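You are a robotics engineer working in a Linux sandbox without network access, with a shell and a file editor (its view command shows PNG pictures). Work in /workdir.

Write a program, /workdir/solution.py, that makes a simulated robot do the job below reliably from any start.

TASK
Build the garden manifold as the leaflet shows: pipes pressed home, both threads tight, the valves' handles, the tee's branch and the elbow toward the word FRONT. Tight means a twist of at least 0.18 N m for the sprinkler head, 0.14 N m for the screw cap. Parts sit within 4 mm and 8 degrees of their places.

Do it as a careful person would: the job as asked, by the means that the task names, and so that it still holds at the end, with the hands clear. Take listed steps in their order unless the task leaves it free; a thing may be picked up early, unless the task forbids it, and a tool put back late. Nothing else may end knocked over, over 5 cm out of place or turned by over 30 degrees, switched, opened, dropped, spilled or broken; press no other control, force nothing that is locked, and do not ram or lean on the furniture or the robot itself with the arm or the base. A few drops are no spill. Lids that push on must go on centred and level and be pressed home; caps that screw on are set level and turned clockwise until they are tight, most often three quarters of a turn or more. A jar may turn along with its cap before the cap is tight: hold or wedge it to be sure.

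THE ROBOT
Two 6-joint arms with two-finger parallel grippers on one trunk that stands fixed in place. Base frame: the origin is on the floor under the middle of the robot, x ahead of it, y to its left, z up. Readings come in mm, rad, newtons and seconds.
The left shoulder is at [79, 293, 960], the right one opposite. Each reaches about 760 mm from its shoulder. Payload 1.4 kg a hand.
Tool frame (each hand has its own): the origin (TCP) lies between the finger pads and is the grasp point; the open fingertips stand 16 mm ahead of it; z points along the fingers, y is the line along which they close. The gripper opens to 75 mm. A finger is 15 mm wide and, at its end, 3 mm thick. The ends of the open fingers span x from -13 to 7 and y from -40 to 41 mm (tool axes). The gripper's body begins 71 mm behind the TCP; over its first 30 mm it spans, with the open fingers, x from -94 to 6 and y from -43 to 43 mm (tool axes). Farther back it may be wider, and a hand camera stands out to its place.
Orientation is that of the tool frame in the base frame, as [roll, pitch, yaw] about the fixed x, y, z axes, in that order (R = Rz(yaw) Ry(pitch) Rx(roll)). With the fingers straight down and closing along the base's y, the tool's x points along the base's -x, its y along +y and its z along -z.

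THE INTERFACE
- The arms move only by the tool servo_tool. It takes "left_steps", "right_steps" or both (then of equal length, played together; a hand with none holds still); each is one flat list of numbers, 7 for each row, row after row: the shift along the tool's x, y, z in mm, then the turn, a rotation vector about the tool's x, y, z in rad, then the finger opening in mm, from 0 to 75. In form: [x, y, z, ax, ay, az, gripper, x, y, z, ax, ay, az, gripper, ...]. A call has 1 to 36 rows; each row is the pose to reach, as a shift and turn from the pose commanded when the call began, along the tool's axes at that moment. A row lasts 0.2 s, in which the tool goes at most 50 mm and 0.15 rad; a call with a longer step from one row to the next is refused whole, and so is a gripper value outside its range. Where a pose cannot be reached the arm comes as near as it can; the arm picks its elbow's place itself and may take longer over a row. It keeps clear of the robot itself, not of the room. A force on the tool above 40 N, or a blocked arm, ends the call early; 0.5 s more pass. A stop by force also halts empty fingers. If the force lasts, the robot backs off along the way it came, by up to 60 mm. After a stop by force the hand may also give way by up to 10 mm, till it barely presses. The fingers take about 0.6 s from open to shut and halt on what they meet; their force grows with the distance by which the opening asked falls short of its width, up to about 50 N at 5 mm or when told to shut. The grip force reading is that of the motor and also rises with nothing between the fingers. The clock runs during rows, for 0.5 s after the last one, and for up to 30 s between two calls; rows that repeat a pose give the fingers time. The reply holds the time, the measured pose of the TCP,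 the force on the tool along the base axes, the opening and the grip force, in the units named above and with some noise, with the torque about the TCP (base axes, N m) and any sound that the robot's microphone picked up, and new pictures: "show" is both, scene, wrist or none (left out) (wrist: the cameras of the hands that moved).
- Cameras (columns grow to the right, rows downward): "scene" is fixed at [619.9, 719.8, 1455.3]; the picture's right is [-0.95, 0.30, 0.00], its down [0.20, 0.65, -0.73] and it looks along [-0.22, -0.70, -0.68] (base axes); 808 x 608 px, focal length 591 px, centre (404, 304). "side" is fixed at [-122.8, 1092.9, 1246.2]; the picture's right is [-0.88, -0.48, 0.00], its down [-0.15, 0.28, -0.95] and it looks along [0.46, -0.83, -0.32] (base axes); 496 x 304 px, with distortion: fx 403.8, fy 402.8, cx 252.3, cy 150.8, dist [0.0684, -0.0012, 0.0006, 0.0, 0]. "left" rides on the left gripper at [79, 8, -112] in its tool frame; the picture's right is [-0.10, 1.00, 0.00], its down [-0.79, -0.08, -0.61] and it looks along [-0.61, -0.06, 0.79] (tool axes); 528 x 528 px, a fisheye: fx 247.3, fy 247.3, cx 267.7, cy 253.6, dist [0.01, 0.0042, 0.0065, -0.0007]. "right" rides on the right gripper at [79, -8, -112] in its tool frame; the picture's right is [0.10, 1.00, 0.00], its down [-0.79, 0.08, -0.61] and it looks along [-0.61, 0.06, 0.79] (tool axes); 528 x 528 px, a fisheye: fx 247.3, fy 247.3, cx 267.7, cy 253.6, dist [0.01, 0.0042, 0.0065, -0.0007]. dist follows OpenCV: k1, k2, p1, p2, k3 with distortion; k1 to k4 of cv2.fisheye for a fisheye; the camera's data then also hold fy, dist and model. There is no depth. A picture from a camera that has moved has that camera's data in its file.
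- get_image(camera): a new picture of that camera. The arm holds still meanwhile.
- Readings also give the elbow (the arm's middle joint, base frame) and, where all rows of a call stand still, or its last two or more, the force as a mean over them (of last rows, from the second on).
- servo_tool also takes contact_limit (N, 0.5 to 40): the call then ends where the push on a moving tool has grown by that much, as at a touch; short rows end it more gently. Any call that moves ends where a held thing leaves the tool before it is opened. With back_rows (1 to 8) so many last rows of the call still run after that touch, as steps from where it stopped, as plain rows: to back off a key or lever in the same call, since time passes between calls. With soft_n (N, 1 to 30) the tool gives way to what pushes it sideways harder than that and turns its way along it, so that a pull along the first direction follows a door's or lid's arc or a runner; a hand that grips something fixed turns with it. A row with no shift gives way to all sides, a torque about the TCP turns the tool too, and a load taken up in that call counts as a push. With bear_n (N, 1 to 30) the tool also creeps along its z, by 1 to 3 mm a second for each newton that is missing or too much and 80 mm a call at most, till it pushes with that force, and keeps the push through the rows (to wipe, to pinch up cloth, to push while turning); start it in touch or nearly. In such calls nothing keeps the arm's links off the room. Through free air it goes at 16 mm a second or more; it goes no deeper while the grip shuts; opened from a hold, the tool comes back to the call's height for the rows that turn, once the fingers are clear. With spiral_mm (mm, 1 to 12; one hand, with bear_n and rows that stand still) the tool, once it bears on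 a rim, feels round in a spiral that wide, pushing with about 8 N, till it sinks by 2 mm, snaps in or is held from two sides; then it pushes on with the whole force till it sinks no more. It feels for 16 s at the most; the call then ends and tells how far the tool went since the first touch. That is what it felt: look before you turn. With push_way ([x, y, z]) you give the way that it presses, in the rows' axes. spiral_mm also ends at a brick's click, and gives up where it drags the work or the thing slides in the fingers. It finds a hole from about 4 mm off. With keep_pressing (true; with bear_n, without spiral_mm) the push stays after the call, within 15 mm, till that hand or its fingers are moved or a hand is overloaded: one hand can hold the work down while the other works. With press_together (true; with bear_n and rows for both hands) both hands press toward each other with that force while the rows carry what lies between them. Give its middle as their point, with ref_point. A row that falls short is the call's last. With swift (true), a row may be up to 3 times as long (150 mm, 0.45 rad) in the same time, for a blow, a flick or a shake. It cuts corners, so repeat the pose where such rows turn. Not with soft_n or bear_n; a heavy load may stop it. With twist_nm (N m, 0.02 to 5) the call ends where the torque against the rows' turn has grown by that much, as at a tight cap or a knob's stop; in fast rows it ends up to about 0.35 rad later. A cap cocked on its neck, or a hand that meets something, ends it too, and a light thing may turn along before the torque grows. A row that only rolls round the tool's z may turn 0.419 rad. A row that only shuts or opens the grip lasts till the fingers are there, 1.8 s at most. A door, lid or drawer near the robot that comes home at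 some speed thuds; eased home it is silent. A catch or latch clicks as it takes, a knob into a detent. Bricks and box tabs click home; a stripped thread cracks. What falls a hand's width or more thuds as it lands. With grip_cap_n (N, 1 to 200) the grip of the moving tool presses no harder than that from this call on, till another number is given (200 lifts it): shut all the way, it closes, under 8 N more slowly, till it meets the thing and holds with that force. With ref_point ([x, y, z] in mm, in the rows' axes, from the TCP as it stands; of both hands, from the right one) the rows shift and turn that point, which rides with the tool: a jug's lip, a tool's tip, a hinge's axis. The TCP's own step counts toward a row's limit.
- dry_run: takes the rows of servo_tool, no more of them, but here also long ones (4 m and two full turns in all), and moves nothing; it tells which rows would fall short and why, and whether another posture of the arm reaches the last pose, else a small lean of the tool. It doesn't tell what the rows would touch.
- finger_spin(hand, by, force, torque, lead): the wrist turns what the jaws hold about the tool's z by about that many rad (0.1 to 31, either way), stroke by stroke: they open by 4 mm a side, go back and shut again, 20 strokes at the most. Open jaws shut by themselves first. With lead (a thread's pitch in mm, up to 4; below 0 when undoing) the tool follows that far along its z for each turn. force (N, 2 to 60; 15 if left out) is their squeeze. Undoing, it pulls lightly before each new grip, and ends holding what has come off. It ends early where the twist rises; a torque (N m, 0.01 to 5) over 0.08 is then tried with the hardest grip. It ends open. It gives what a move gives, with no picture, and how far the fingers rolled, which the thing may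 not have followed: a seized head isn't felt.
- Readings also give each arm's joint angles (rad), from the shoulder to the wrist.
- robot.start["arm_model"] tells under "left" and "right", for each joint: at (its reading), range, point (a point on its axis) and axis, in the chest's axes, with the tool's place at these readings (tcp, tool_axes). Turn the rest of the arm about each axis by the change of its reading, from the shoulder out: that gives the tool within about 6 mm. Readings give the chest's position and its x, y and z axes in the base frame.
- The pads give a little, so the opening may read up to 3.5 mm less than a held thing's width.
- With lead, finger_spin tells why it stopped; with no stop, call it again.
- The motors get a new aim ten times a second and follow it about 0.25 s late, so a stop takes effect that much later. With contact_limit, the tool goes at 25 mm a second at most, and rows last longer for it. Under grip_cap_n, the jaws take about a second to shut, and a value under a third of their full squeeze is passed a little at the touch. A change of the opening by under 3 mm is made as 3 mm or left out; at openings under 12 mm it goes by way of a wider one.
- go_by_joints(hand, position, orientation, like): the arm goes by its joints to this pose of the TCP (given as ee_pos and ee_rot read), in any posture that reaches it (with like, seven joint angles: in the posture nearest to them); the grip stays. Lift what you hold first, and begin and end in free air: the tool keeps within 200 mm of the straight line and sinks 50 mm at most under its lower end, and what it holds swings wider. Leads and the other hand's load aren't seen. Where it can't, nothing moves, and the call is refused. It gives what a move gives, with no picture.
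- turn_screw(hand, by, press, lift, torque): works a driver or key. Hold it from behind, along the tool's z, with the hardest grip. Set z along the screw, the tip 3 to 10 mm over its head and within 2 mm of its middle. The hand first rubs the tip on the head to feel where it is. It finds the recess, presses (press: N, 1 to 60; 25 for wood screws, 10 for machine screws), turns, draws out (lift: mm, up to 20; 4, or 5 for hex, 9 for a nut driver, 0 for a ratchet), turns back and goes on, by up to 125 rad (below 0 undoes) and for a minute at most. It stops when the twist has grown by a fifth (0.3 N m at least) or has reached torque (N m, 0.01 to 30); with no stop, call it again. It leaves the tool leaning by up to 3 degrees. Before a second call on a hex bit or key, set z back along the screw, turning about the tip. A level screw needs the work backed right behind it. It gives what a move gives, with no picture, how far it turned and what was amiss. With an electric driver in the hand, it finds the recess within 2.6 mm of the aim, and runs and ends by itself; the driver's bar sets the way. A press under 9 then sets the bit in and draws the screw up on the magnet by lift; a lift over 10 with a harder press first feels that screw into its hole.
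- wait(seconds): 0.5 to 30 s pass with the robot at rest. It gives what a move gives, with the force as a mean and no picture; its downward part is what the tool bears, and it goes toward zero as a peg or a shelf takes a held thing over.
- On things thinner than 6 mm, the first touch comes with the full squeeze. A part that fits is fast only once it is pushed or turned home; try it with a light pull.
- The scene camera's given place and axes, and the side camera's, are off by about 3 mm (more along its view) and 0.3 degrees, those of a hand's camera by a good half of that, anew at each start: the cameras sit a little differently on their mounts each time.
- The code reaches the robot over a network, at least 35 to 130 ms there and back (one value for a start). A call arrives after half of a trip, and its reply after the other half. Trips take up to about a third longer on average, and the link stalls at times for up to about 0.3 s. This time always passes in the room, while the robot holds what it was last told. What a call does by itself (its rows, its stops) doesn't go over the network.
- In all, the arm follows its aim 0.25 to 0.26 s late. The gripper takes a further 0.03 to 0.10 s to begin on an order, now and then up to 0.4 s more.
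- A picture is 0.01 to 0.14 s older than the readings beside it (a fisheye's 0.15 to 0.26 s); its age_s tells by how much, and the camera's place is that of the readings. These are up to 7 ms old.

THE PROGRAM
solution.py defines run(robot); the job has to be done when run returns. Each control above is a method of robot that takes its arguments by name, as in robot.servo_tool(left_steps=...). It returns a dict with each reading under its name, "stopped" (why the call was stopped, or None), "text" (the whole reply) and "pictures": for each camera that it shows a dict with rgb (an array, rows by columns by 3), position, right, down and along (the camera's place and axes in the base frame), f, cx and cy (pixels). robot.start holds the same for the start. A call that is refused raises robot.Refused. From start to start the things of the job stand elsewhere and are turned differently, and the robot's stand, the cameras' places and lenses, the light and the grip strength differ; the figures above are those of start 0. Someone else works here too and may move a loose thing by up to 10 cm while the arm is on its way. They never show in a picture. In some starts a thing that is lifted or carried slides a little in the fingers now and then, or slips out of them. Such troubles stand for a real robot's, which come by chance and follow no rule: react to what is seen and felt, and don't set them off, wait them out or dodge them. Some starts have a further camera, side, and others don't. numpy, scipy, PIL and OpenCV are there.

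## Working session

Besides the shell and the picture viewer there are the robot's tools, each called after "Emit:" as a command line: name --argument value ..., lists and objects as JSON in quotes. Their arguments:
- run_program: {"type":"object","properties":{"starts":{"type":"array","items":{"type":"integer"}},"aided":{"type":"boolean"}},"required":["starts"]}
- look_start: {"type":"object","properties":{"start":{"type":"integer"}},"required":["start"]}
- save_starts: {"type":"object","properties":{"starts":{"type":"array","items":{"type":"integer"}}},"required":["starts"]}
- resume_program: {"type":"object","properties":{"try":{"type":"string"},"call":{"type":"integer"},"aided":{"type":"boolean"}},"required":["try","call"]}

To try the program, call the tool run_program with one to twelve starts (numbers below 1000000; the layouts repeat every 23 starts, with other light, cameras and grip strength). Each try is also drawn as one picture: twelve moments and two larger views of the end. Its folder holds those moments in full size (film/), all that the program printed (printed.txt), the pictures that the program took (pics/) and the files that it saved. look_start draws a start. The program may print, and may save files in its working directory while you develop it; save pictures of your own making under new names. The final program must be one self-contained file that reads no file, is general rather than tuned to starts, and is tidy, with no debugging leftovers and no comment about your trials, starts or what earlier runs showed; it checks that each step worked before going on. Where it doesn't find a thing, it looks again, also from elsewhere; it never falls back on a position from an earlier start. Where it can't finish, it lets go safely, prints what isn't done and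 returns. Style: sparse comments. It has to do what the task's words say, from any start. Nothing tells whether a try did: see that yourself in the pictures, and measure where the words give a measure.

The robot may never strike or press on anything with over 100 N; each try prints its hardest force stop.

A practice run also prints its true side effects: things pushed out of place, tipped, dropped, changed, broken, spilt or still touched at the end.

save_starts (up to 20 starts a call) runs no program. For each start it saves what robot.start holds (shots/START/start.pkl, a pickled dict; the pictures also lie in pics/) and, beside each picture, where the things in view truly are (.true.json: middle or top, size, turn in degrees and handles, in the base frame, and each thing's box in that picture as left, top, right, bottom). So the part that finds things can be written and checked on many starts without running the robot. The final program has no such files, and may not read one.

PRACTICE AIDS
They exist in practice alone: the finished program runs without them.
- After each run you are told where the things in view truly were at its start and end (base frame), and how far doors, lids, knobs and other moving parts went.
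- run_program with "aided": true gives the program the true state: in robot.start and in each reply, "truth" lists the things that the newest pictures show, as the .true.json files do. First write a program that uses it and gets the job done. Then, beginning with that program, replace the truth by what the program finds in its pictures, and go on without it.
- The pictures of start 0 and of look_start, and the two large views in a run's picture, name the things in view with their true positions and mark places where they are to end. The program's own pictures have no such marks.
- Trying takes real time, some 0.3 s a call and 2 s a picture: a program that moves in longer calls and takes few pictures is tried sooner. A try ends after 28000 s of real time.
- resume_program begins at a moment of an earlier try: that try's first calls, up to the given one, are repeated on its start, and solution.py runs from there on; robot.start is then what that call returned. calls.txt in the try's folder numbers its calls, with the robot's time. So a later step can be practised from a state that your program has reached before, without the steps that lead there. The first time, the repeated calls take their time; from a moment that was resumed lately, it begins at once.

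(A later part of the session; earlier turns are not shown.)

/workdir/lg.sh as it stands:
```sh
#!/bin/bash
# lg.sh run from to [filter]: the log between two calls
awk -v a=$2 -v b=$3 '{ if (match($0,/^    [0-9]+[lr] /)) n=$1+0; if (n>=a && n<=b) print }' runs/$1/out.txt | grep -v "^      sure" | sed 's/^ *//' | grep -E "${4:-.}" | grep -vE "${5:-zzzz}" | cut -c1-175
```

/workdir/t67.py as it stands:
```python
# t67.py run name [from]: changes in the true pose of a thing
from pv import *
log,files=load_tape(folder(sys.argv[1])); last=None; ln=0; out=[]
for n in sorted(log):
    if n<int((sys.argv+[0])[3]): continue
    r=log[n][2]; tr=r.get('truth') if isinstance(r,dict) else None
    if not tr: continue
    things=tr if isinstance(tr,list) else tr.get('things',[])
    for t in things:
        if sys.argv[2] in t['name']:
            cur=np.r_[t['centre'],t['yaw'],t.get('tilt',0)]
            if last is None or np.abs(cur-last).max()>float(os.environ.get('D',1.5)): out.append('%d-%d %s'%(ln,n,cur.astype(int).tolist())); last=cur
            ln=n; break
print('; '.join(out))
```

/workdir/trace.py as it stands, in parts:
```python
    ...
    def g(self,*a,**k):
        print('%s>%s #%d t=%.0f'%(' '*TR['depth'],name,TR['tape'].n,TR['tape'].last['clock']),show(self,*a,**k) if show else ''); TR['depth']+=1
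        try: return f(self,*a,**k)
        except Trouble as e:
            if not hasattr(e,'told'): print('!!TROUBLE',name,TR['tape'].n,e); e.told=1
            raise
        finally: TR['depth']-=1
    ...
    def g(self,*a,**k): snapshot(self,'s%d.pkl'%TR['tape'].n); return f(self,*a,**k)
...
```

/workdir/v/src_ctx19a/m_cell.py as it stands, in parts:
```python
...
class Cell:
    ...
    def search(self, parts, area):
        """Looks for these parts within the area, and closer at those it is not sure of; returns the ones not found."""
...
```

```bash
cd /workdir && grep -n "== elbow" runs/037_start223/out.txt; ./lg.sh 037_start223 905 1140 "" "_go2<enter|touch<enter|second_look<enter|travel<park|try_view" | cut -c1-170 | head -120
```

```text
1136:>install #905 t=2104 == elbow
905l second_look<leave g75.0 F(-0 0 -0) Tz-0.01 miss(-0.4 0.0 -23.0) lean0.8 s77 T(-1.5 0.8 0.1) t0 y4.0 |69 T(0.5 0.5 1.5) t0 y-85.0
fitted hose tail True sure 52 miss (-0.3 0.0 -23.0) askew 0.0  T(-1.6 0.8 0.2) t0 y4.0 |  T(0.5 0.5 1.5) t0 y-85.0
>install #905 t=2104 == elbow
>grab #905 t=2104 elbow R at(472 -446 744) axis(0.9 0.4 -0.0) tilt28 reach444 grip(6 -0 10) cost0.5 play16
>reach_for #905 t=2104 
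907r travel<reach_for g41.9 F(1 0 0) Tz0.01 s49 T(1.8 2.3 -1.2) t90 y113.0
908r _go2<reach_for g41.9 F(-2 1 -0) Tz0.01 s51 T(2.0 2.3 -1.1) t90 y113.0
909r _go2<close_in g41.9 F(-1 -0 -1) Tz-0.01 s53 T(2.0 2.2 -1.0) t90 y113.0
910r _go2<close_in g41.9 F(1 0 -1) Tz-0.04 s47 T(1.9 2.3 -1.1) t90 y113.0
911r pinch<grasp g26.2 F(1 -1 0) Tz0.00
912r pinch<grasp g26.2 F(1 -0 0) Tz-0.04
913r _go2<take g26.2 F(1 -1 -1) Tz0.05
914r watch<take g26.2 F(0 0 -1) Tz0.00 hand(-12.2 13.1 12.8) s73 T(2.0 2.1 -0.9) t89 y-19.0
>set_down #914 t=2131 elbow R at(455 -157 733) axis(-0.5 0.9 0.0) tilt28 reach418 grip(5 -0 10) cost0.7 play16
915r travel<set_down g25.9 F(-1 -1 -1) Tz-0.04
916r watch<set_down g25.9 F(-0 0 -0) Tz0.02 hand(-10.4 12.9 15.5) s69 T(1.6 0.8 -1.6) t87 y-16.0
917r _go2<set_down g25.9 F(-1 -0 1) Tz0.00 hand(-10.5 13.0 15.6) s57 T(2.8 1.5 -1.1) t89 y20.0
918r touch<set_down g25.9 F(-0 -1 2) Tz0.04
919r let_go<set_down g41.9 F(1 -0 2) Tz-0.01
920r _go2<let_go g41.9 F(-0 1 -2) Tz0.02 s55 T(4.3 -0.1 0.5) t90 y-152.0
>grab #920 t=2146 elbow R at(455 -155 733) axis(-0.5 0.9 0.0) tilt36 reach403 grip(3 -13 30) cost1.6 play16
>reach_for #920 t=2146 
921r travel<reach_for g69.0 F(0 -0 0) Tz0.03 s69 T(2.5 1.6 0.5) t90 y-152.0
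922r _go2<reach_for g69.0 F(-0 -0 1) Tz0.00 s57 T(2.4 1.5 0.4) t90 y-152.0
923r _go2<close_in g69.0 F(-1 -0 1) Tz-0.01 s60 T(2.4 1.4 0.4) t90 y-152.0
924r _go2<close_in g69.0 F(-2 0 2) Tz-0.08 s60 T(2.3 1.4 0.4) t90 y-152.0
925r _go2<close_in g69.0 F(0 2 2) Tz-0.10 s60 T(2.3 1.4 0.4) t90 y-152.0
926r pinch<grasp g52.6 F(-0 1 1) Tz-0.03
927r pinch<grasp g52.6 F(-1 0 2) Tz-0.04
928r _go2<take g52.6 F(0 2 -1) Tz0.02
929r watch<take g52.6 F(1 1 0) Tz-0.02 hand(1.9 -0.5 6.3) s65 T(1.3 1.1 -0.2) t90 y-5.0
>enter #929 t=2172 
930r travel<enter g52.6 F(0 -0 0) Tz0.02 miss(-0.9 -2.4 19.5) lean1.6 askew-15.7 hand(2.0 -0.5 6.3) s58 T(-1.5 0.3 0.3) t90 y79.0 |55 T(1.2 1.2 1.6) t0 y-85.0
931l travel<stand_by g75.0 F(0 0 2) Tz0.01 miss(-0.9 -2.4 19.5) lean1.6 askew-15.7
standby 0.8s dist 239 angle 122
932r watch<review g52.6 F(-0 0 1) Tz-0.02 miss(-1.2 -2.6 18.3) lean2.6 askew-15.7 hand(2.0 -0.5 6.2) s56 T(-2.5 0.4 0.5) t90 y79.0 |59 T(1.2 1.6 1.6) t0 y-85.0
933l second_look<watch g75.0 F(0 1 -0) Tz-0.01 miss(-1.3 -3.4 18.3) lean2.8 askew-15.8 hand(2.4 -0.5 5.6) s79 T(-2.3 1.1 0.4) t90 y79.0 |68 T(1.1 1.8 1.6) t0 y-85.0
946r watch<review g52.6 F(-3 -0 -2) Tz-0.01 miss(-0.3 -0.3 9.4) lean0.9 askew-14.9 hand(2.4 -0.5 5.7) s65 T(-1.7 0.8 0.3) t90 y80.0 |56 T(1.3 0.9 1.5) t0 y-85.0
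947l second_look<watch g75.0 F(0 0 0) Tz0.02 miss(-0.3 -0.6 9.4) lean0.8 askew-15.0 hand(2.6 -0.5 5.4) s80 T(-1.7 1.3 0.3) t90 y80.0 |68 T(1.1 1.3 1.5) t0 y-85.0
962r watch<review g52.6 F(-3 -1 -1) Tz-0.02 miss(-0.7 -0.8 11.0) lean1.1 askew-14.9 hand(2.6 -0.5 5.4) s60 T(-1.4 1.7 0.6) t90 y79.0 |61 T(1.3 1.2 1.5) t0 y-85.0
963l second_look<watch g75.0 F(-0 -0 0) Tz0.04 miss(-0.7 -0.8 11.2) lean0.9 askew-15.0 hand(2.6 -0.5 5.4) s81 T(-1.7 1.3 0.4) t90 y79.0 |60 T(0.9 0.7 1.5) t0 y-85.0
981r watch<review g52.6 F(-2 -2 -1) Tz-0.03 miss(0.6 -0.4 9.6) lean1.0 askew-14.7 hand(2.5 -0.5 5.4) s61 T(-1.3 0.3 0.0) t90 y80.0 |55 T(1.5 0.4 1.6) t0 y-85.0
982l second_look<watch g75.0 F(1 1 -0) Tz0.04 miss(0.6 -0.4 9.8) lean0.8 askew-14.8 hand(2.5 -0.5 5.4) s80 T(-1.8 0.3 -0.1) t90 y80.0 |61 T(0.9 0.3 1.5) t0 y-85.0
1000r watch<review g52.6 F(-3 -1 -2) Tz-0.01 miss(0.1 1.3 7.6) lean0.6 askew-14.8 hand(2.5 -0.5 5.5) s63 T(-2.0 1.3 0.1) t90 y79.0 |57 T(1.2 0.8 1.5) t0 y-85.0
1001l second_look<watch g75.0 F(-0 1 0) Tz0.02 miss(0.0 1.3 7.8) lean0.7 askew-14.9 hand(2.5 -0.5 5.5) s80 T(-1.3 0.8 -0.1) t90 y79.0 |64 T(0.7 0.2 1.5) t0 y-85.0
1016r watch<review g52.6 F(-2 -0 -1) Tz-0.02 miss(-0.6 0.2 9.7) lean1.0 askew-14.9 hand(2.5 -0.5 5.5) s61 T(-1.6 1.0 -0.0) t90 y79.0 |59 T(1.0 0.6 1.6) t0 y-85.0
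1017l second_look<watch g75.0 F(-0 1 -1) Tz-0.01 miss(-0.6 0.1 9.9) lean0.8 askew-15.0 hand(2.6 -0.5 5.5) s79 T(-1.8 0.8 -0.2) t90 y79.0 |63 T(0.7 0.3 1.6) t0 y-85.0
1032r watch<review g52.6 F(-2 -0 -1) Tz0.00 miss(-0.2 0.8 7.0) lean1.2 askew-15.1 hand(2.6 -0.5 5.5) s65 T(-1.6 0.9 0.6) t90 y79.0 |54 T(1.5 0.3 1.6) t0 y-85.0
1033l second_look<watch g75.0 F(-0 -0 -0) Tz-0.01 miss(-0.2 0.9 7.1) lean1.1 askew-15.2 hand(2.6 -0.5 5.4) s80 T(-2.0 0.9 0.5) t90 y79.0 |66 T(1.0 0.2 1.6) t0 y-85.0
1049r watch<review g52.6 F(-2 -0 -1) Tz0.04 miss(1.2 -0.3 9.0) lean0.7 askew-15.0 hand(2.5 -0.5 5.5) s62 T(-1.0 0.7 0.7) t90 y79.0 |63 T(1.2 0.6 1.6) t0 y-85.0
1050l second_look<watch g75.0 F(-0 -0 0) Tz0.01 miss(1.2 -0.6 9.1) lean0.7 askew-15.1 hand(2.7 -0.5 5.3) s78 T(-1.2 0.9 0.6) t90 y79.0 |68 T(1.0 0.7 1.5) t0 y-85.0
(raised: the elbow does not go into its place)
!!TROUBLE enter 1068 the elbow does not go into its place
>recover #1068 t=2416 
>find_header #1070 t=2425 
>inspect #1074 t=2449 
fitted red valve True sure 54 miss (-0.3 0.0 -23.7) askew 0.0  T(-2.0 0.4 1.3) t0 y-85.0 |  T(0.7 0.8 1.0) t0 y-85.0
>set_down #1076 t=2460 elbow R at(457 -83 733) axis(-1.0 0.0 0.0) tilt35 reach433 grip(-3 -8 27) cost1.4 play16
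1078r travel<set_down g52.6 F(-1 0 0) Tz-0.01
1079r watch<set_down g52.6 F(-1 -0 -1) Tz-0.02 hand(2.7 -0.3 5.3) s70 T(1.8 1.4 -1.8) t90 y-80.0
1080r _go2<set_down g52.6 F(-1 0 0) Tz-0.02 hand(2.6 -0.4 5.4) s53 T(2.3 1.1 -1.2) t90 y-82.0
1081r touch<set_down g52.6 F(-1 -0 1) Tz-0.02
1082r let_go<set_down g68.6 F(-1 -0 2) Tz0.01
1083r _go2<let_go g68.6 F(1 1 -0) Tz0.00 s53 T(1.7 0.6 0.6) t90 y0.0
>grab #1083 t=2485 elbow L at(459 -81 733) axis(-1.0 0.0 0.0) tilt21 reach540 grip(-6 0 16) cost0.6 play16
>reach_for #1083 t=2485 
1085l travel<reach_for g43.0 F(-0 2 1) Tz0.02 s47 T(1.1 1.3 0.6) t90 y0.0
1086l _go2<reach_for g43.0 F(-1 2 1) Tz0.02 s46 T(1.1 1.3 0.6) t90 y0.0
1087l _go2<close_in g43.0 F(-1 2 1) Tz0.00 s42 T(1.0 1.3 0.5) t90 y0.0
1088l _go2<close_in g43.0 F(-1 2 1) Tz-0.02 s40 T(1.0 1.3 0.5) t90 y0.0
1089l pinch<grasp g25.9 F(-2 2 1) Tz0.02
1090l pinch<grasp g25.9 F(-2 2 0) Tz0.02
1091l _go2<take g25.9 F(-0 0 -0) Tz-0.01
1092l watch<take g25.9 F(-0 -0 -0) Tz0.00 hand(12.0 13.3 1.3) s44 T(0.5 1.9 0.1) t90 y-23.0
>enter #1092 t=2512 
1094l travel<enter g25.9 F(-1 1 -2) Tz0.01 miss(0.1 -0.3 26.2) lean0.5 askew119.7 hand(12.2 13.2 1.0) s58 T(-1.6 0.2 1.0) t1 y34.0 |41 T(1.1 1.2 1.0) t0 y-85.0
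1095r travel<stand_by g74.7 F(-2 -0 -2) Tz-0.03 miss(0.1 -0.3 26.2) lean0.5 askew119.7
standby 0.8s dist 341 angle 36
1096l watch<review g25.9 F(0 1 -0) Tz0.02 miss(-0.3 -1.0 27.3) lean0.6 askew119.6 hand(12.4 13.1 0.7) s60 T(-1.3 0.6 0.8) t1 y34.0 |43 T(1.2 1.2 1.0) t0 y-85.0
1097r second_look<watch g74.7 F(-2 -1 -1) Tz0.01 miss(-0.4 -1.1 27.5) lean0.7 askew119.5 hand(12.6 13.0 0.3) s77 T(-1.0 0.7 0.5) t1 y34.0 |0 T(1.2 1.2 1.0) t0 y-85.0
>press_home #1103 t=2545 
1104l touch<sink g25.9 F(1 -0 -0) Tz0.03 miss(0.4 -0.2 -21.1) lean0.9 askew119.8
1105l review_guided<sink g25.9 F(0 1 0) Tz-0.03 miss(-0.3 -1.0 -21.5) lean0.8 askew119.7 hand(12.6 12.9 0.4) s53 T(-1.1 -0.9 0.7) t1 y34.0 |24 T(1.0 0.5 1.1) t0 y-85.0
1106r second_look<review_guided g74.7 F(-1 -0 -0) Tz-0.02 miss(-0.3 -0.9 -21.6) lean0.8 askew119.7 hand(12.5 12.9 0.4) s68 T(-0.8 -0.6 0.8) t1 y34.0 |0 T(1.3 0.7 1.1) t0 
>regrip #1106 t=2550 
>leave #1106 t=2550 
1107l touch<relax g25.9 F(-1 3 0) Tz-0.01 miss(-0.9 -0.7 -21.7) lean1.0 askew119.7
1108l let_go<leave g41.9 F(-1 3 0) Tz-0.02 miss(-0.3 -0.1 -22.3) lean0.9 askew119.7
1109l _go2<let_go g41.9 F(-0 2 -1) Tz-0.01 miss(0.1 -0.3 -21.3) lean1.1 askew111.5 s31 T(-4.6 -3.2 8.2) t5 y8.0 |15 T(1.5 1.4 1.1) t0 y-85.0
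1110r second_look<leave g74.7 F(-0 -2 -2) Tz-0.01 miss(0.0 -0.3 -20.9) lean1.0 askew110.5 s43 T(-4.2 -3.2 7.4) t5 y8.0 |0 T(1.4 1.3 1.1) t0 y-85.0
fitted elbow True sure 14 miss (-0.3 -0.0 -14.6) askew 97.0  T(-0.9 -2.5 1.0) t5 y8.0 |  T(1.4 1.3 1.1) t0 y-85.0
>grab #1110 t=2556 elbow L at(555 -3 929) axis(0.0 0.0 1.0) tilt44 reach589 grip(0 -13 28) cost0.9 play16
>reach_for #1110 t=2556 
1113l travel<reach_for g69.0 F(0 0 -0) Tz0.01 miss(2.2 1.7 -14.1) lean1.7 askew99.4 s13 T(74.9 86.4 -222.2) t91 y176.0 |54 T(1.2 1.4 1.1) t0 y-85.0
(raised: the elbow is not where it was)
!!TROUBLE reach_for 1113 the elbow is not where it was
>recover #1113 t=2571 
>find_header #1114 t=2576 
(raised: the header was not found)
!!TROUBLE find_header 1117 the header was not found
>recover #1117 t=2594 
>find_header #1118 t=2602 
>inspect #1119 t=2609 
fitted elbow False sure -25 miss (-2.9 1.2 -13.4) askew 104.5  T(77.9 86.4 -223.3) t91 y176.0 |  T(0.2 0.7 0.8) t0 y-85.0
fitted red valve True sure 49 miss (-0.3 -0.0 -23.7) askew 3.1  T(-2.6 0.6 1.0) t0 y-81.0 |  T(0.2 0.7 0.8) t0 y-85.0
>inspect #1122 t=2626 
fitted elbow False sure -17 miss (-0.6 0.5 -22.1) askew 7.4  T(95.4 76.3 -215.1) t91 y176.0 |  T(1.3 0.9 1.0) t0 y-85.0
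fitted red valve True sure 50 miss (-0.3 -0.0 -24.1) askew 3.7  T(-1.6 0.9 1.6) t0 y-81.0 |  T(1.3 0.9 1.0) t0 y-85.0
>seek #1124 t=2638 
>search 1124 ['elbow'] [[423.0, -149.0], [693.0, 121.0]]
find elbow(634 71)45
find elbow(634 71)45
searched 17s 1130 missing [] elbow(634 71 734)(-0.7 0.7 0.0)
(raised: no way to bring the elbow to its place)
>recover #1130 t=2676 
>find_header #1131 t=2691 
(raised: the header was not found)
!!TROUBLE find_header 1134 the header was not found
>recover #1134 t=2707 
>find_header #1135 t=2715 
```

```bash
cd /workdir && cat > t83.py <<'E'
import re,glob
for f in sorted(glob.glob('runs/03[457]_*/out.txt')):
    out=[];on=False
    for l in open(f):
        if '>hook_on' in l: on=True; out.append('|')
        m=re.match(r'    (\d+)[lr] (touch<hook_on|touch<seat_washer|touch<relax|seat_washer<install|_go2<back_out) g(\S+) F\((\S+) (\S+) (\S+)\).*miss\((.*?)\)',l)
        if on and m and not (m[2]=='seat_washer<install'): out.append('%s%s[%s]F%s'%(m[2][6],'' if float(m[3])>1 else '0',m[7],m[6]))
        m=re.search(r'fitted washer (\w+) sure (\S+).*T\((.*?)\) t(\d+).*\|',l)
        if on and m: out.append('=> %s %s z%s t%s'%(m[1],m[2],m[3].split()[2],m[4])); on=False
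    print(f[5:-8].replace('_start',':'),' '.join(out)[:330])
E
python t83.py; python t67.py 037_start223 elbow 1100; O=0 python pv.py 037_start228 430,443,449,450 4 60 267 200
```

```text
034:162 | h[-0.8 1.6 -1.8]F-1 s0[0.4 -10.8 -1.6]F1 s0[-0.9 -11.8 -2.5]F0 s0[-2.7 -12.3 -4.7]F-0 r0[-1.6 -13.2 -3.4]F-1 a0[-0.4 -13.1 29.2]F-0 r[-0.1 -0.6 -24.4]F2 r[-1.1 -1.5 -23.0]F1 r[0.1 -2.2 -23.3]F1 r[-0.3 -0.5 -23.0]F3 r[0.1 -0.1 -22.8]F-1 r[0.0 -0.3 -23.6]F1 r[0.6 1.7 -22.3]F1
034:164 | h[0.1 0.9 -0.9]F0 s0[-1.4 -8.0 -5.0]F-0 s0[-0.0 -10.0 -4.2]F0 s0[1.7 -13.1 -2.6]F0 r0[3.0 -13.9 -0.5]F0 a0[4.9 -13.6 29.3]F-1 r[-0.3 0.5 -23.4]F2 r[-1.0 -0.4 -23.4]F1 r[0.1 -1.4 -23.8]F1 r[-0.7 0.5 -22.4]F0 r[-0.9 0.2 -23.2]F1 r[1.5 1.5 -21.8]F3
034:166 | h[-0.4 -2.3 -0.3]F2 s[1.6 1.4 -1.9]F0 s[1.1 1.8 -3.6]F2 s[0.4 2.8 -2.9]F1 r[0.4 3.2 -2.6]F-0 s0[6.8 5.4 -4.9]F1 r0[9.3 5.9 12.0]F-0 => True 39 z0.7 t0
034:167 | h[0.1 -1.8 -0.3]F1 s[-1.7 1.7 -1.1]F2 s[-1.9 1.3 -2.9]F1 s[-2.6 2.3 -1.6]F1 r[-2.8 2.5 -1.1]F1 s0[-2.0 6.0 -3.9]F0 r0[-1.0 6.2 16.4]F-1 => True 37 z0.5 t0
034:172 | h[-1.6 -1.6 -0.1]F0 s[1.5 1.4 -0.3]F-1 s[1.0 1.1 -4.3]F1 s[1.5 1.9 -3.5]F0 r[1.4 2.0 -2.2]F-1 s0[2.9 2.0 -6.3]F0 r0[5.1 2.0 14.6]F-0 => True 30 z1.7 t0
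034:173 | h[1.5 -3.0 -2.1]F0 s[-2.0 2.1 -1.7]F0 s[-1.7 1.9 -3.1]F2 s[-1.8 2.9 -2.0]F2 r[-0.4 2.3 -1.1]F3 s0[-0.8 4.8 -11.4]F1 r0[-0.2 4.5 -1.1]F-0 => True 47 z1.4 t0
034:177 | h[-1.8 3.7 -0.8]F-0 s[0.3 -2.0 -0.2]F-1 s[0.1 -2.1 -3.9]F3 s[-0.0 -2.6 -3.9]F1 r[0.1 -2.8 -3.2]F1 s0[4.7 -4.1 -4.8]F0 r0[7.1 -4.7 14.7]F-1 => True 31 z1.9 t0
034:179 | h[-1.9 -1.6 -1.5]F-0 s[1.2 2.0 -1.5]F0 s[1.3 1.8 -2.2]F3 s[1.5 2.5 -1.9]F1 r[1.6 2.4 -1.3]F2 s0[7.9 -1.1 -4.9]F1 r0[9.3 -1.4 13.5]F-1 => True 36 z1.1 t0
034:181 | h[-1.8 -2.6 -1.4]F0 s[0.6 1.6 -1.6]F2 s[0.9 2.2 -3.3]F2 s[1.2 3.3 -2.5]F2 r[1.1 3.3 -2.2]F3 s0[5.5 3.0 -6.3]F0 r0[7.5 1.8 11.5]F-0 => True 30 z1.0 t0
034:183 | h[-0.2 1.3 0.3]F0 s[2.9 -1.2 -1.7]F2 s[2.2 -1.7 -4.2]F3 s[2.6 -2.4 -3.0]F1 r[3.1 -2.6 -2.5]F1 s0[5.0 -0.9 -5.5]F1 r0[5.3 -0.1 11.7]F-1 => True 40 z1.0 t0
035:184 | h[0.4 1.9 -0.9]F1 s[0.2 -2.7 -0.8]F1 s[-0.1 -2.7 -2.5]F2 s[-0.3 -2.9 -2.7]F2 r[-0.1 -2.6 -2.5]F1 s0[5.2 -5.0 -5.9]F1 r0[7.0 -6.4 10.5]F0 => False 8 z7.4 t12
035:188 | h[-0.2 -3.0 -1.0]F1 s[1.3 2.1 -1.4]F2 s[0.8 1.9 -3.9]F3 s[0.4 3.0 -3.2]F-0 r[1.2 2.6 -2.5]F1 s0[5.2 2.9 -8.1]F1 r0[7.6 2.3 8.6]F0 => True 38 z1.6 t0
035:191 | h[0.2 2.4 -0.3]F1 s[0.5 -2.3 -1.4]F2 s[-0.9 -2.7 -4.3]F2 s[-0.6 -3.0 -3.3]F2 r[-0.4 -3.0 -3.4]F1 s0[3.9 -5.2 -4.9]F-0 r0[7.0 -5.0 14.7]F0 => True 38 z0.6 t0
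035:192 | h[-0.3 -2.9 0.8]F1 s[0.9 1.7 -0.6]F2 s[0.6 2.5 -3.5]F2 s[1.0 2.5 -2.8]F1 r[1.1 2.7 -2.5]F-0 s0[5.2 3.3 -5.7]F1 r0[6.8 2.8 13.7]F0 => True 33 z0.8 t0
035:193 | h[1.0 -0.4 -0.2]F1 s[-0.9 3.1 -0.2]F1 s[-2.5 2.7 -2.2]F1 s[-2.1 3.2 -1.7]F2 r[-2.1 3.4 -1.1]F1 s0[0.5 6.5 -2.8]F0 r0[0.9 7.1 16.3]F-1 => True 47 z1.1 t0
035:196 | h[-2.5 2.0 -0.5]F1 s[1.7 -1.5 -2.9]F2 s[1.6 -1.4 -3.0]F2 s[2.2 -1.9 -2.8]F2 r[2.3 -1.8 -2.0]F1 s0[4.6 0.0 -4.2]F2 r0[5.4 0.1 13.8]F-1 => True 34 z1.0 t0
035:197 | h[-1.5 -2.7 -2.3]F1 s[0.6 1.8 -2.7]F0 s[0.4 1.8 -3.8]F2 s[0.6 2.5 -2.8]F1 r[0.6 2.7 -2.6]F0 s0[5.1 3.4 -4.9]F1 r0[8.1 3.0 13.6]F0 => True 23 z0.7 t0
035:199 | h[-0.6 -1.0 -0.0]F1 s[0.5 2.5 -1.5]F1 s[0.1 2.3 -3.3]F2 s[-0.5 3.1 -2.3]F0 r[-0.6 3.2 -1.9]F-0 s[-0.3 4.3 -2.8]F2 s[0.2 3.6 -2.1]F-1 r[-0.1 3.9 -1.6]F-1 s0[10.5 10.2 -2.4]F2 r0[15.3 13.1 15.4]F-0 => True 31 z-0.1 t11
035:200 | h[0.8 2.9 0.9]F0 s[-1.0 -3.0 -2.6]F2 s[-1.0 -2.3 -4.3]F3 s[-1.8 -3.5 -3.3]F1 r[-1.5 -4.5 -2.3]F2 s0[1.0 -6.4 -5.4]F1 r0[2.8 -6.5 12.4]F-0 => True 30 z1.6 t0
035:201 | h[-1.1 -0.1 -0.8]F0 s[3.1 -1.7 -2.4]F1 s[2.8 -1.9 -4.2]F2 s[3.1 -2.3 -3.6]F1 r[3.5 -2.1 -2.6]F1 s0[6.5 1.1 -4.1]F1 r0[7.3 2.9 14.7]F-1 => False 6 z0.9 t14
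035:203 | h[-1.9 1.3 1.5]F1 s[2.1 -0.4 1.1]F1 s[2.1 0.0 -0.5]F2 s[2.7 -0.5 -2.3]F0 r[2.9 -1.1 -2.1]F0 s0[6.0 1.4 -3.0]F-0 r0[6.8 2.0 17.3]F-1 => True 37 z-0.1 t0
035:205 | h[-1.3 0.8 4.0]F1 s[3.7 -1.7 3.3]F3 s[3.6 -1.8 2.3]F5 s[4.3 -2.6 0.5]F2 r[5.3 -3.4 1.9]F1 a[4.4 -3.1 26.4]F-1 | h[-2.1 1.3 -1.6]F0 s[2.5 -0.2 -2.2]F3 s[2.1 -0.2 -4.6]F0 s[3.1 -0.4 -3.1]F1 r[3.2 -1.3 -2.4]F2 s0[5.0 -0.9 -9.9]F1 r0[5.9 -0.4 6.1]F1 => True 41 z0.4 t0
037:207 | h[0.3 2.8 -1.4]F1 s[0.3 -1.8 -2.1]F0 s[-0.0 -2.0 -3.6]F5 s[0.4 -2.2 -2.7]F2 r[0.5 -1.7 -2.3]F1 s0[3.4 -2.6 -6.6]F1 r0[5.3 -2.6 11.2]F0 => True 33 z0.8 t0
037:208 | h[-2.1 -2.8 -0.8]F0 s[0.7 2.2 -1.4]F1 s[0.3 2.1 -4.2]F2 s[0.4 2.4 -3.6]F1 r[0.7 2.4 -3.2]F1 s0[4.3 3.5 -7.3]F0 r0[6.0 3.2 10.1]F-1 => True 32 z1.5 t0
037:210 | h[-1.2 -3.0 -1.8]F-1 s[1.1 2.2 -2.2]F0 s[1.0 2.0 -3.1]F2 s[1.3 2.7 -3.2]F2 r[1.0 2.4 -2.8]F2 s0[4.3 2.7 -9.4]F1 r0[4.5 0.8 6.2]F-1 => True 32 z0.7 t0
037:211 | h[1.2 2.6 -1.2]F0 s[1.8 -1.2 -0.8]F3 s[1.3 -1.3 -2.2]F4 s[1.5 -1.3 -1.1]F3 r[1.8 -0.3 -0.7]F3 s0[6.7 -2.9 -5.2]F0 r0[9.2 -3.6 11.5]F-0 => True 11 z7.4 t11
037:212 | h[-0.8 -1.4 -1.1]F1 s[0.8 2.1 -1.3]F-0 s[0.4 2.5 -2.8]F2 s[0.2 3.1 -2.6]F2 r[-0.2 3.2 -2.3]F1 s[1.2 4.3 -2.9]F2 s[1.2 3.9 -2.2]F0 r[0.9 4.5 -2.1]F0 s0[15.7 6.1 -0.5]F0 r0[21.2 6.8 19.1]F0 => True 16 z0.5 t16
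037:214 | h[-0.6 -3.2 -0.9]F1 s[0.9 2.1 -2.1]F2 s[0.8 2.0 -2.7]F3 s[1.3 2.5 -2.0]F2 r[1.4 2.3 -1.6]F2 s0[4.4 3.1 -6.1]F1 r0[6.2 2.7 10.5]F-0 => True 35 z0.2 t0
037:215 | h[-0.1 -2.6 1.2]F1 s[1.5 2.0 -2.2]F2 s[1.1 2.5 -3.3]F1 s[0.8 2.8 -2.4]F2 r[1.1 2.5 -2.2]F1 s0[7.2 4.8 -4.1]F1 r0[9.5 5.0 13.0]F-1 => True 33 z0.3 t0
037:219 | h[-2.2 2.2 -1.5]F1 s[2.7 -1.0 -3.3]F2 s[2.3 -1.0 -3.7]F3 s[2.6 -1.9 -2.4]F2 r[3.1 -2.0 -1.7]F-0 s0[5.6 0.4 -2.5]F1 r0[7.8 1.7 16.8]F0 => True 22 z9.6 t13
037:220 | h[-0.6 -2.5 -1.2]F1 s[1.2 2.1 -2.3]F1 s[0.9 2.5 -3.3]F3 s[0.9 3.4 -2.5]F1 r[0.2 3.3 -2.1]F0 s0[6.1 4.1 -4.8]F1 r0[6.7 3.8 12.7]F-1 => True 27 z0.6 t0
037:223 | h[0.1 -3.0 0.6]F1 s[1.5 2.1 -1.1]F1 s[1.4 2.0 -3.7]F1 s[0.9 2.8 -3.5]F2 r[1.3 3.2 -3.2]F1 s0[2.5 4.0 -9.0]F0 r0[2.7 4.0 6.6]F-0 => True 36 z1.2 t0
037:226 | h[-1.7 0.1 0.7]F-0 s[2.1 -0.7 0.1]F2 s[2.5 -0.4 -3.2]F1 s[3.3 -0.7 -1.9]F1 r[2.6 -1.0 0.5]F-0 s0[6.3 0.8 -4.7]F1 r0[8.6 3.1 13.1]F-1 => True 40 z-0.1 t0
037:228 | h[-1.6 2.2 2.7]F1 s[3.7 -0.7 2.6]F2 s[3.5 -0.5 1.8]F4 s[3.9 -1.3 -0.4]F1 r[4.5 -1.8 0.6]F-1 s0[7.4 0.5 -0.8]F1 r0[8.6 1.9 17.3]F-2 => False -10 z9.1 t41
0-1100 [562, -15, 969, 34, 1]; 1100-1101 [561, -14, 975, 34, 1]; 1101-1102 [561, -14, 966, 34, 1]; 1102-1103 [561, -14, 963, 34, 1]; 1103-1104 [562, -14, 949, 34, 1]; 1107-1108 [562, -13, 946, 34, 2]; 1108-1109 [557, -18, 957, 8, 5]; 1111-1112 [636, 72, 734, 176, 91]
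```

View /workdir/v/a.png

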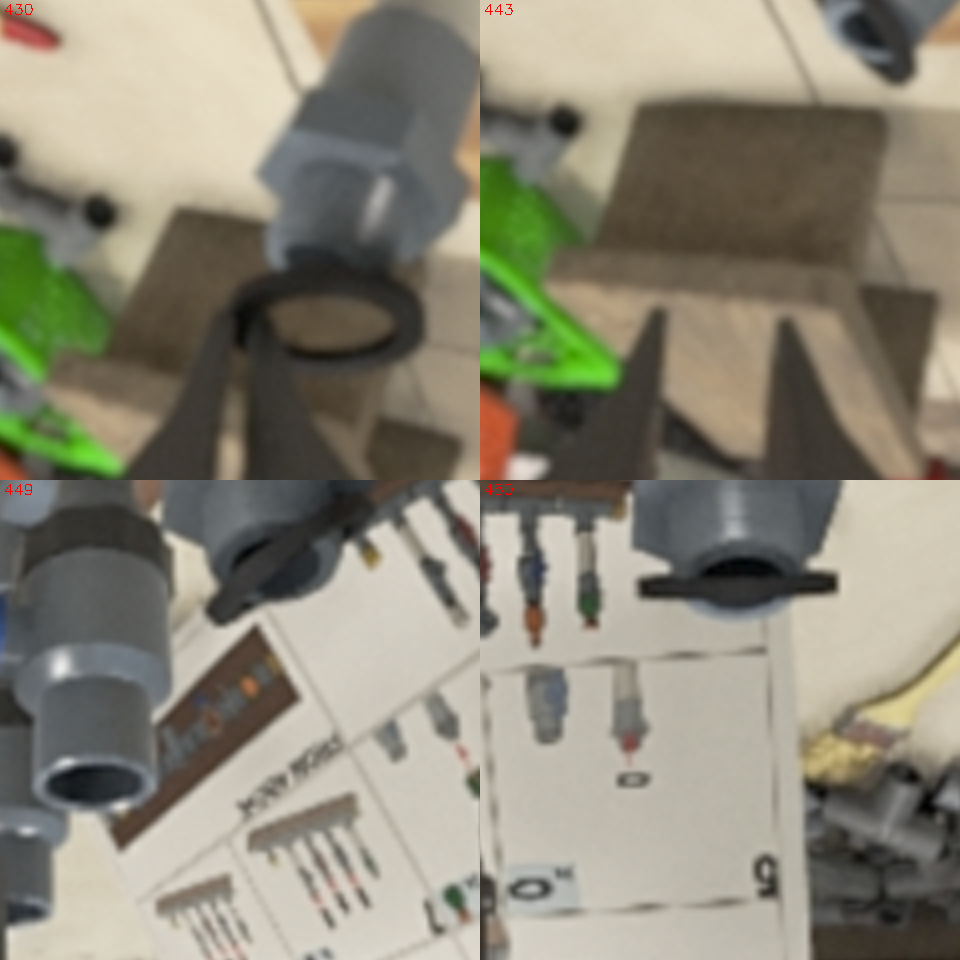

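```bash
cd /workdir && ./lg.sh 037_start214 930 1260 ">grab|>set_down|TROUBLE|raised|find|fitted|>enter|>regrip|watch<take|>press_home" | cut -c1-170 | head -70; echo; ./lg.sh 037_start212 1020 1200 ">grab|>set_down|TROUBLE|raised|   find|searched|fitted|>enter|pinch|close_in|reach_for g" | cut -c1-170 | head -90
```

```text
fitted hose tail True sure 51 miss (-0.3 -0.0 -22.6) askew 0.0  T(-2.5 -1.3 -0.2) t0 y-7.0 |  T(-0.1 -1.0 0.6) t0 y-88.0
>grab #931 t=2068 elbow R at(416 -287 729) axis(-0.0 -0.0 1.0) tilt46 reach355 grip(0 0 24) cost0.4 play16
939r watch<take g0.0 F(-0 0 0) Tz0.02 hand(8.5 1.1 -9.9) s15 T(-21.3 7.7 -38.8) t90 y112.0
(raised: the elbow has slipped from the fingers)
find elbow(379 -278)39
find elbow(379 -278)38
>grab #947 t=2123 elbow R at(359 -300 743) axis(0.9 0.4 -0.0) tilt27 reach307 grip(6 -0 10) cost0.5 play16
954r watch<take g25.9 F(0 0 -2) Tz0.01 hand(-12.5 13.3 14.1) s60 T(1.3 -0.7 0.2) t90 y15.0
>set_down #954 t=2143 elbow R at(301 -100 733) axis(0.5 0.9 0.0) tilt28 reach322 grip(7 0 9) cost0.3 play16
>grab #961 t=2156 elbow L at(303 -99 734) axis(0.5 0.9 -0.0) tilt30 reach459 grip(6 0 16) cost0.6 play16
970l watch<take g26.2 F(-1 1 -2) Tz0.02 hand(10.9 -13.3 -0.9) s39 T(1.8 -0.3 -0.8) t91 y179.0
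>enter #970 t=2180 
(raised: the elbow does not go into its place)
!!TROUBLE enter 1113 the elbow does not go into its place
>find_header #1116 t=2453 
fitted red valve True sure 45 miss (-0.3 -0.0 -23.8) askew -2.9  T(-1.5 -1.3 0.5) t0 y-91.0 |  T(0.3 -0.9 0.1) t0 y-88.0
find elbow(304 -69)52
find elbow(304 -69)53
>grab #1131 t=2522 elbow L at(277 -56 734) axis(1.0 -0.0 -0.0) tilt21 reach422 grip(-6 0 10) cost0.8 play16
!!TROUBLE reach_for 1133 the left arm has fallen short
>grab #1134 t=2551 elbow R at(277 -56 734) axis(1.0 -0.0 -0.0) tilt21 reach333 grip(-6 0 10) cost0.8 play16
!!TROUBLE reach_for 1135 the right arm has fallen short
>grab #1136 t=2560 elbow L at(277 -56 734) axis(1.0 -0.0 -0.0) tilt13 reach442 grip(-4 -13 27) cost1.3 play16
!!TROUBLE reach_for 1137 the left arm has fallen short
>grab #1138 t=2581 elbow L at(277 -56 734) axis(1.0 -0.0 -0.0) tilt21 reach422 grip(-6 0 10) cost2.2 play16
!!TROUBLE reach_for 1139 the left arm has fallen short
>grab #1140 t=2599 elbow R at(277 -56 734) axis(1.0 -0.0 -0.0) tilt21 reach333 grip(-6 0 10) cost1.8 play16
!!TROUBLE reach_for 1141 the right arm has fallen short
>grab #1142 t=2608 elbow L at(277 -56 734) axis(1.0 -0.0 -0.0) tilt6 reach442 grip(-4 -13 27) cost2.2 play16
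1151l watch<take g52.1 F(0 -1 -1) Tz0.01 hand(-2.5 0.3 4.1) s54 T(-0.5 -0.9 0.1) t91 y-149.0
>set_down #1151 t=2633 elbow L at(301 -40 733) axis(0.5 -0.9 0.0) tilt8 reach440 grip(-4 -13 24) cost0.6 play16
>grab #1157 t=2645 elbow R at(301 -37 733) axis(0.5 -0.9 0.0) tilt29 reach351 grip(-6 0 16) cost1.2 play16
1165r watch<take g26.2 F(-1 1 -1) Tz0.01 hand(12.7 13.1 0.0) s51 T(1.9 -2.5 -0.6) t90 y-147.0
>enter #1165 t=2672 
>press_home #1173 t=2699 
>regrip #1175 t=2703 
fitted elbow True sure 47 miss (-0.2 -0.0 -22.1) askew 74.6  T(-1.2 -0.5 -1.6) t1 y-13.0 |  T(-0.6 -0.0 0.1) t0 y-88.0
>grab #1178 t=2707 elbow L at(429 100 921) axis(0.0 0.0 1.0) tilt22 reach423 grip(0 -13 28) cost0.5 play16
fitted elbow True sure 30 miss (-0.3 -0.1 -22.6) askew 0.5  T(-2.0 -1.1 -1.1) t2 y-87.0 |  T(0.3 -0.3 0.2) t0 y-88.0
>grab #1193 t=2745 stop end R at(491 -371 734) axis(0.1 -1.0 -0.1) tilt18 reach440 grip(7 0 17) cost1.7 play16
1202r watch<take g25.9 F(0 -0 -1) Tz0.00 hand(-1.5 -0.0 6.4) s53 T(2.4 -1.0 0.5) t90 y-176.0
>enter #1202 t=2766 
>press_home #1213 t=2796 
fitted stop end True sure 47 miss (-0.4 0.1 -22.4) askew 0.0  T(-1.4 -0.6 -0.5) t0 y26.0 |  T(1.1 -1.5 0.2) t0 y-88.0
fitted sprinkler head True sure 56 miss (-0.1 -0.0 -11.2) askew 0.0  T(-1.1 -1.0 1.2) t0 y71.0 |  T(0.2 -0.4 0.3) t0 y-88.0
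fitted hose tail True sure 53 miss (-0.3 -0.1 -22.9) askew 0.0  T(-2.4 -0.9 0.1) t0 y-7.0 |  T(0.5 -0.3 0.4) t0 y-88.0
fitted blue valve True sure 40 miss (-0.3 -0.1 -23.9) askew -0.5  T(-1.7 -1.6 1.0) t0 y-88.0 |  T(0.5 -0.3 0.4) t0 y-88.0
fitted elbow True sure 37 miss (-0.3 -0.0 -23.1) askew 0.6  T(-1.6 -1.1 -0.5) t2 y-87.0 |  T(0.5 -0.6 0.4) t0 y-88.0
fitted red valve True sure 42 miss (-0.3 -0.0 -24.0) askew -21.1  T(-1.7 -0.3 1.0) t0 y-109.0 |  T(0.5 -0.6 0.4) t0 y-88.0
fitted stop end True sure 42 miss (-0.3 -0.1 -22.7) askew 0.0  T(-1.0 -1.1 -0.5) t0 y26.0 |  T(0.3 -0.7 0.4) t0 y-88.0
fitted tee True sure 42 miss (-0.3 -0.1 -23.1) askew -2.0  T(-0.9 -1.0 0.5) t0 y-90.0 |  T(0.3 -0.7 0.4) t0 y-88.0
fitted screw cap True sure 33 miss (-0.1 -0.0 -11.2) askew -0.0  T(1.0 -0.1 -0.8) t0 y2.0 |  T(0.7 0.1 0.5) t0 y-88.0
>press_home #1231 t=2860 
>regrip #1231 t=2860 
>grab #1231 t=2860 red valve R at(427 100 826) axis(0.0 0.0 1.0) tilt44 reach541 grip(-0 -5 75) cost1.7 play16
>regrip #1241 t=2914 
fitted red valve True sure 28 miss (-0.1 -0.1 -22.6) askew -10.8  T(-2.5 -0.9 -0.4) t0 y-98.0 |  T(-0.2 -0.4 0.4) t0 y-88.0
>grab #1244 t=2918 red valve R at(428 101 827) axis(0.0 0.0 1.0) tilt74 reach540 grip(1 -5 43) cost1.6 play16
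>regrip #1253 t=2956 
fitted red valve True sure 48 miss (-0.1 -0.0 -23.5) askew -9.7  T(-2.2 -1.1 0.5) t0 y-98.0 |  T(-0.0 -0.9 0.3) t0 y-88.0
>grab #1256 t=2960 red valve R at(428 101 826) axis(0.0 0.0 1.0) tilt74 reach540 grip(1 -5 43) cost1.5 play16

searched 38s 1022 missing [] stop (562 -236 729)(-0.6 0.0 -0.8)
(raised: no way to bring the stop end to its place)
fitted tee True sure 37 miss (-0.3 -0.0 -23.1) askew -3.7  T(-2.4 -1.4 0.4) t0 y105.0 |  T(-1.0 -0.1 0.3) t0 y109.0
searched 17s 1031 missing [] stop (555 -258 736)(0.6 0.1 0.8)
>grab #1031 t=2362 stop end R at(546 -260 724) axis(0.6 0.1 0.8) tilt39 reach493 grip(-7 0 17) cost1.5 play16
1033r travel<reach_for g43.0 F(-0 -1 2) Tz0.01 s34 T(-197.2 -254.9 8.4) t0 y-134.0
1034r _go2<reach_for g43.0 F(-1 -0 0) Tz0.03 s30 T(-197.1 -254.6 8.5) t0 y-134.0
1035r _go2<close_in g43.0 F(-1 -1 -0) Tz0.03 s28 T(-197.3 -254.6 8.5) t0 y-134.0
1036r _go2<close_in g43.0 F(0 1 -1) Tz-0.06 s28 T(-197.4 -254.6 8.5) t0 y-134.0
1037r pinch<grasp g0.0 F(1 -1 -1) Tz-0.01
1038r pinch<grasp g0.0 F(0 -0 -1) Tz-0.01
1039r let_go<pinch g42.4 F(1 -0 -0) Tz0.02
(raised: the fingers missed the stop end)
!!TROUBLE grab 1040 the fingers missed the stop end
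fitted tee True sure 42 miss (-0.3 0.0 -23.1) askew -3.5  T(-2.0 -1.2 0.2) t0 y105.0 |  T(-0.7 0.0 0.3) t0 y109.0
searched 18s 1051 missing [] stop (538 -235 742)(0.8 0.3 0.6)
>grab #1051 t=2446 stop end R at(527 -239 734) axis(0.8 0.3 0.6) tilt37 reach479 grip(-7 0 15) cost1.2 play16
1053r travel<reach_for g43.0 F(-1 -0 1) Tz0.00 s19 T(-180.5 -277.1 1.8) t0 y-134.0
1054r _go2<reach_for g43.0 F(0 -0 0) Tz-0.02 s21 T(-180.7 -277.0 1.8) t0 y-134.0
1055r _go2<close_in g43.0 F(-2 0 0) Tz0.04 s21 T(-180.8 -276.9 1.9) t0 y-134.0
1056r pinch<grasp g0.0 F(-1 0 -0) Tz-0.02
1057r pinch<grasp g0.0 F(-0 -0 0) Tz0.04
1058r let_go<pinch g42.2 F(-2 0 0) Tz-0.02
(raised: the fingers missed the stop end)
!!TROUBLE grab 1059 the fingers missed the stop end
fitted tee True sure 38 miss (-0.3 -0.0 -23.1) askew -3.7  T(-1.9 -1.3 0.2) t0 y105.0 |  T(-0.5 0.1 0.1) t0 y109.0
searched 25s 1071 missing [] stop (529 -268 749)(0.0 -1.0 -0.0)
>grab #1071 t=2555 stop end R at(529 -253 750) axis(0.0 -1.0 -0.0) tilt31 reach470 grip(-6 0 18) cost0.5 play16
1073r travel<reach_for g43.0 F(-2 1 0) Tz-0.01 s25 T(-171.4 -242.4 -5.5) t0 y-134.0
1074r _go2<reach_for g43.0 F(-1 0 0) Tz0.02 s27 T(-171.4 -242.0 -5.5) t0 y-134.0
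1075r _go2<close_in g43.0 F(-1 -1 1) Tz-0.01 s24 T(-171.2 -242.1 -5.4) t0 y-134.0
1076r _go2<close_in g43.0 F(-2 1 -0) Tz-0.01 s28 T(-171.2 -242.0 -5.4) t0 y-134.0
1077r pinch<grasp g0.0 F(1 -0 -0) Tz-0.01
1078r pinch<grasp g0.0 F(1 -0 0) Tz-0.02
1079r let_go<pinch g42.4 F(1 -1 -1) Tz-0.03
(raised: the fingers missed the stop end)
!!TROUBLE grab 1080 the fingers missed the stop end
fitted tee True sure 36 miss (-0.3 0.0 -23.1) askew -4.1  T(-1.9 -1.2 0.1) t0 y105.0 |  T(-0.6 -0.1 0.2) t0 y109.0
searched 29s 1094 missing [] stop (558 -213 739)(0.4 0.0 0.9)
(raised: no way to bring the stop end to its place)
fitted tee True sure 33 miss (-0.3 -0.0 -22.9) askew -3.7  T(-1.6 -1.3 0.0) t0 y105.0 |  T(-0.3 0.0 0.3) t0 y109.0
searched 30s 1107 missing [] stop (536 -226 748)(0.4 0.0 0.9)
>grab #1107 t=2754 stop end R at(530 -227 734) axis(0.4 0.0 0.9) tilt44 reach479 grip(-6 0 18) cost1.4 play16
1109r travel<reach_for g43.0 F(-2 1 0) Tz0.00 s30 T(-176.1 -285.7 -3.5) t0 y-134.0
1110r _go2<reach_for g43.0 F(-0 -0 0) Tz0.02 s28 T(-176.1 -285.8 -3.3) t0 y-134.0
1111r _go2<close_in g43.0 F(-2 0 1) Tz0.04 s10 T(-176.0 -285.8 -3.3) t0 y-134.0
1112r pinch<grasp g0.0 F(-2 1 0) Tz-0.04
1113r pinch<grasp g0.0 F(-1 0 0) Tz0.02
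1114r let_go<pinch g42.4 F(-1 -1 1) Tz0.02
(raised: the fingers missed the stop end)
!!TROUBLE grab 1115 the fingers missed the stop end
fitted tee True sure 41 miss (-0.3 -0.0 -22.9) askew -3.7  T(-1.9 -1.3 -0.1) t0 y105.0 |  T(-0.6 0.0 0.2) t0 y109.0
searched 40s 1129 missing [] stop (531 -265 749)(-0.1 -1.0 -0.0)
>grab #1129 t=2876 stop end R at(533 -250 750) axis(-0.1 -1.0 -0.0) tilt35 reach472 grip(-2 0 16) cost1.2 play16
1132r travel<reach_for g43.0 F(-2 0 0) Tz0.03 s8 T(-174.2 -245.3 -5.2) t0 y-134.0
(raised: the stop end is not where it was)
!!TROUBLE reach_for 1132 the stop end is not where it was
fitted tee True sure 39 miss (-0.3 -0.0 -23.0) askew -3.7  T(-1.9 -1.2 0.0) t0 y105.0 |  T(-0.6 0.0 0.3) t0 y109.0
searched 25s 1145 missing ['stop end'] 
searched 11s 1153 missing [] stop (360 -513 743)
>grab #1153 t=3018 stop end R at(360 -513 729) axis(0.0 0.0 1.0) tilt21 reach365 grip(-3 0 21) cost0.3 play16
1154r travel<reach_for g43.0 F(2 -0 -0) Tz0.01 s69 T(-1.5 0.6 0.5) t0 y-134.0
1155r _go2<reach_for g43.0 F(-0 1 -0) Tz0.00 s59 T(-1.6 0.5 0.5) t0 y-134.0
1156r _go2<close_in g43.0 F(-1 -1 0) Tz0.03 s54 T(-1.6 0.4 0.4) t0 y-134.0
1157r _go2<close_in g43.0 F(-0 0 0) Tz0.02 s57 T(-1.6 0.3 0.3) t0 y-134.0
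1158r _go2<close_in g43.0 F(1 -0 -0) Tz0.00 s57 T(-1.6 0.2 0.2) t0 y-134.0
1159r pinch<grasp g25.9 F(2 -0 -1) Tz0.02
1160r pinch<grasp g25.9 F(1 -1 0) Tz0.01
>enter #1162 t=3038 
fitted stop end True sure 35 miss (-0.3 0.0 -23.1) askew -0.0  T(-3.5 -0.2 -1.7) t0 y-58.0 |  T(-0.8 0.4 0.3) t0 y109.0
fitted sprinkler head True sure 40 miss (-0.2 0.0 -11.4) askew -0.0  T(-3.7 0.6 1.6) t0 y-62.0 |  T(-1.6 0.6 0.3) t0 y109.0
fitted hose tail True sure 53 miss (-0.3 0.0 -22.8) askew -0.0  T(-3.4 -0.7 0.0) t0 y-126.0 |  T(-0.7 -0.1 0.3) t0 y109.0
fitted blue valve True sure 35 miss (-0.3 0.0 -23.9) askew 0.4  T(-0.7 -0.1 1.1) t0 y109.0 |  T(-0.7 -0.1 0.3) t0 y109.0
fitted elbow True sure 38 miss (-0.3 0.0 -23.2) askew -1.1  T(-2.2 0.2 -1.5) t2 y108.0 |  T(-0.9 0.2 0.3) t0 y109.0
fitted red valve True sure 40 miss (-0.3 0.0 -23.8) askew -2.3  T(-0.8 -0.1 0.6) t0 y107.0 |  T(-0.9 0.2 0.3) t0 y109.0
fitted stop end True sure 40 miss (-0.3 0.0 -22.9) askew -0.0  T(-2.9 -0.9 -2.0) t0 y-58.0 |  T(-0.5 -0.2 0.3) t0 y109.0
fitted tee True sure 42 miss (-0.3 0.0 -23.1) askew -5.5  T(-1.9 -1.0 0.1) t0 y104.0 |  T(-0.5 -0.2 0.3) t0 y109.0
fitted screw cap True sure 29 miss (-0.2 0.0 -11.0) askew -0.0  T(-0.0 -0.2 -2.0) t0 y121.0 |  T(0.1 0.0 0.2) t0 y109.0
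>grab #1189 t=3121 tee L at(380 29 862) axis(0.0 0.0 1.0) tilt29 reach419 grip(-0 1 69) cost0.7 play16
1191l travel<reach_for g42.6 F(-1 1 -0) Tz0.00 miss(-0.4 0.4 -23.0) lean0.9 askew-5.7 s62 T(-1.9 -1.0 -0.2) t0 y104.0 |0 T(-0.5 -0.1 0.1) t0 y109.0
1192l _go2<reach_for g42.6 F(-1 -1 0) Tz0.01 miss(-0.5 0.3 -22.9) lean1.0 askew-5.8 s53 T(-1.7 -0.8 -0.3) t0 y104.0 |0 T(-0.3 0.0 0.1) t0 y109.0
1193l _go2<close_in g42.6 F(0 -1 0) Tz0.02 miss(-0.5 0.3 -22.9) lean1.0 askew-5.9 s53 T(-1.7 -0.7 -0.3) t0 y104.0 |0 T(-0.4 0.1 0.1) t0 y109.0
1194l _go2<close_in g42.6 F(-0 0 1) Tz0.04 miss(-0.6 0.4 -22.9) lean1.0 askew-6.0 s50 T(-1.8 -0.8 -0.3) t0 y104.0 |0 T(-0.5 0.0 0.1) t0 y109.0
1195l pinch<grasp g25.9 F(0 1 2) Tz0.00 miss(-0.6 0.4 -22.9) lean1.0 askew-6.0
1196l pinch<grasp g25.9 F(-1 -1 2) Tz0.00 miss(-0.6 0.4 -22.9) lean1.0 askew-6.0
```

```bash
cd /workdir && python pv.py 037_start223 1105,1106,1109,1110 3 90 267 230; ./lg.sh 037_start223 1110 1113; sed -n 1109,1113p runs/037_start223/calls.txt | cut -c1-200
```

```text
1110r second_look<leave g74.7 F(-0 -2 -2) Tz-0.01 miss(0.0 -0.3 -20.9) lean1.0 askew110.5 s43 T(-4.2 -3.2 7.4) t5 y8.0 |0 T(1.4 1.3 1.1) t0 y-85.0
fitted elbow True sure 14 miss (-0.3 -0.0 -14.6) askew 97.0  T(-0.9 -2.5 1.0) t5 y8.0 |  T(1.4 1.3 1.1) t0 y-85.0
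>grab #1110 t=2556 elbow L at(555 -3 929) axis(0.0 0.0 1.0) tilt44 reach589 grip(0 -13 28) cost0.9 play16
>reach_for #1110 t=2556 
1111r travel<park g74.7 F(1 -0 1) Tz0.01 miss(-0.3 -0.0 -14.6) lean0.9 askew97.0
1113l travel<reach_for g69.0 F(0 0 -0) Tz0.01 miss(2.2 1.7 -14.1) lean1.7 askew99.4 s13 T(74.9 86.4 -222.2) t91 y176.0 |54 T(1.2 1.4 1.1) t0 y-85.0
(raised: the elbow is not where it was)
!!TROUBLE reach_for 1113 the elbow is not where it was
>recover #1113 t=2571 
1109 2554.2 s servo_tool
1110 2555.8 s servo_tool
1111 2560.9 s servo_tool
1112 2566.4 s servo_tool
1113 2570.6 s servo_tool
```

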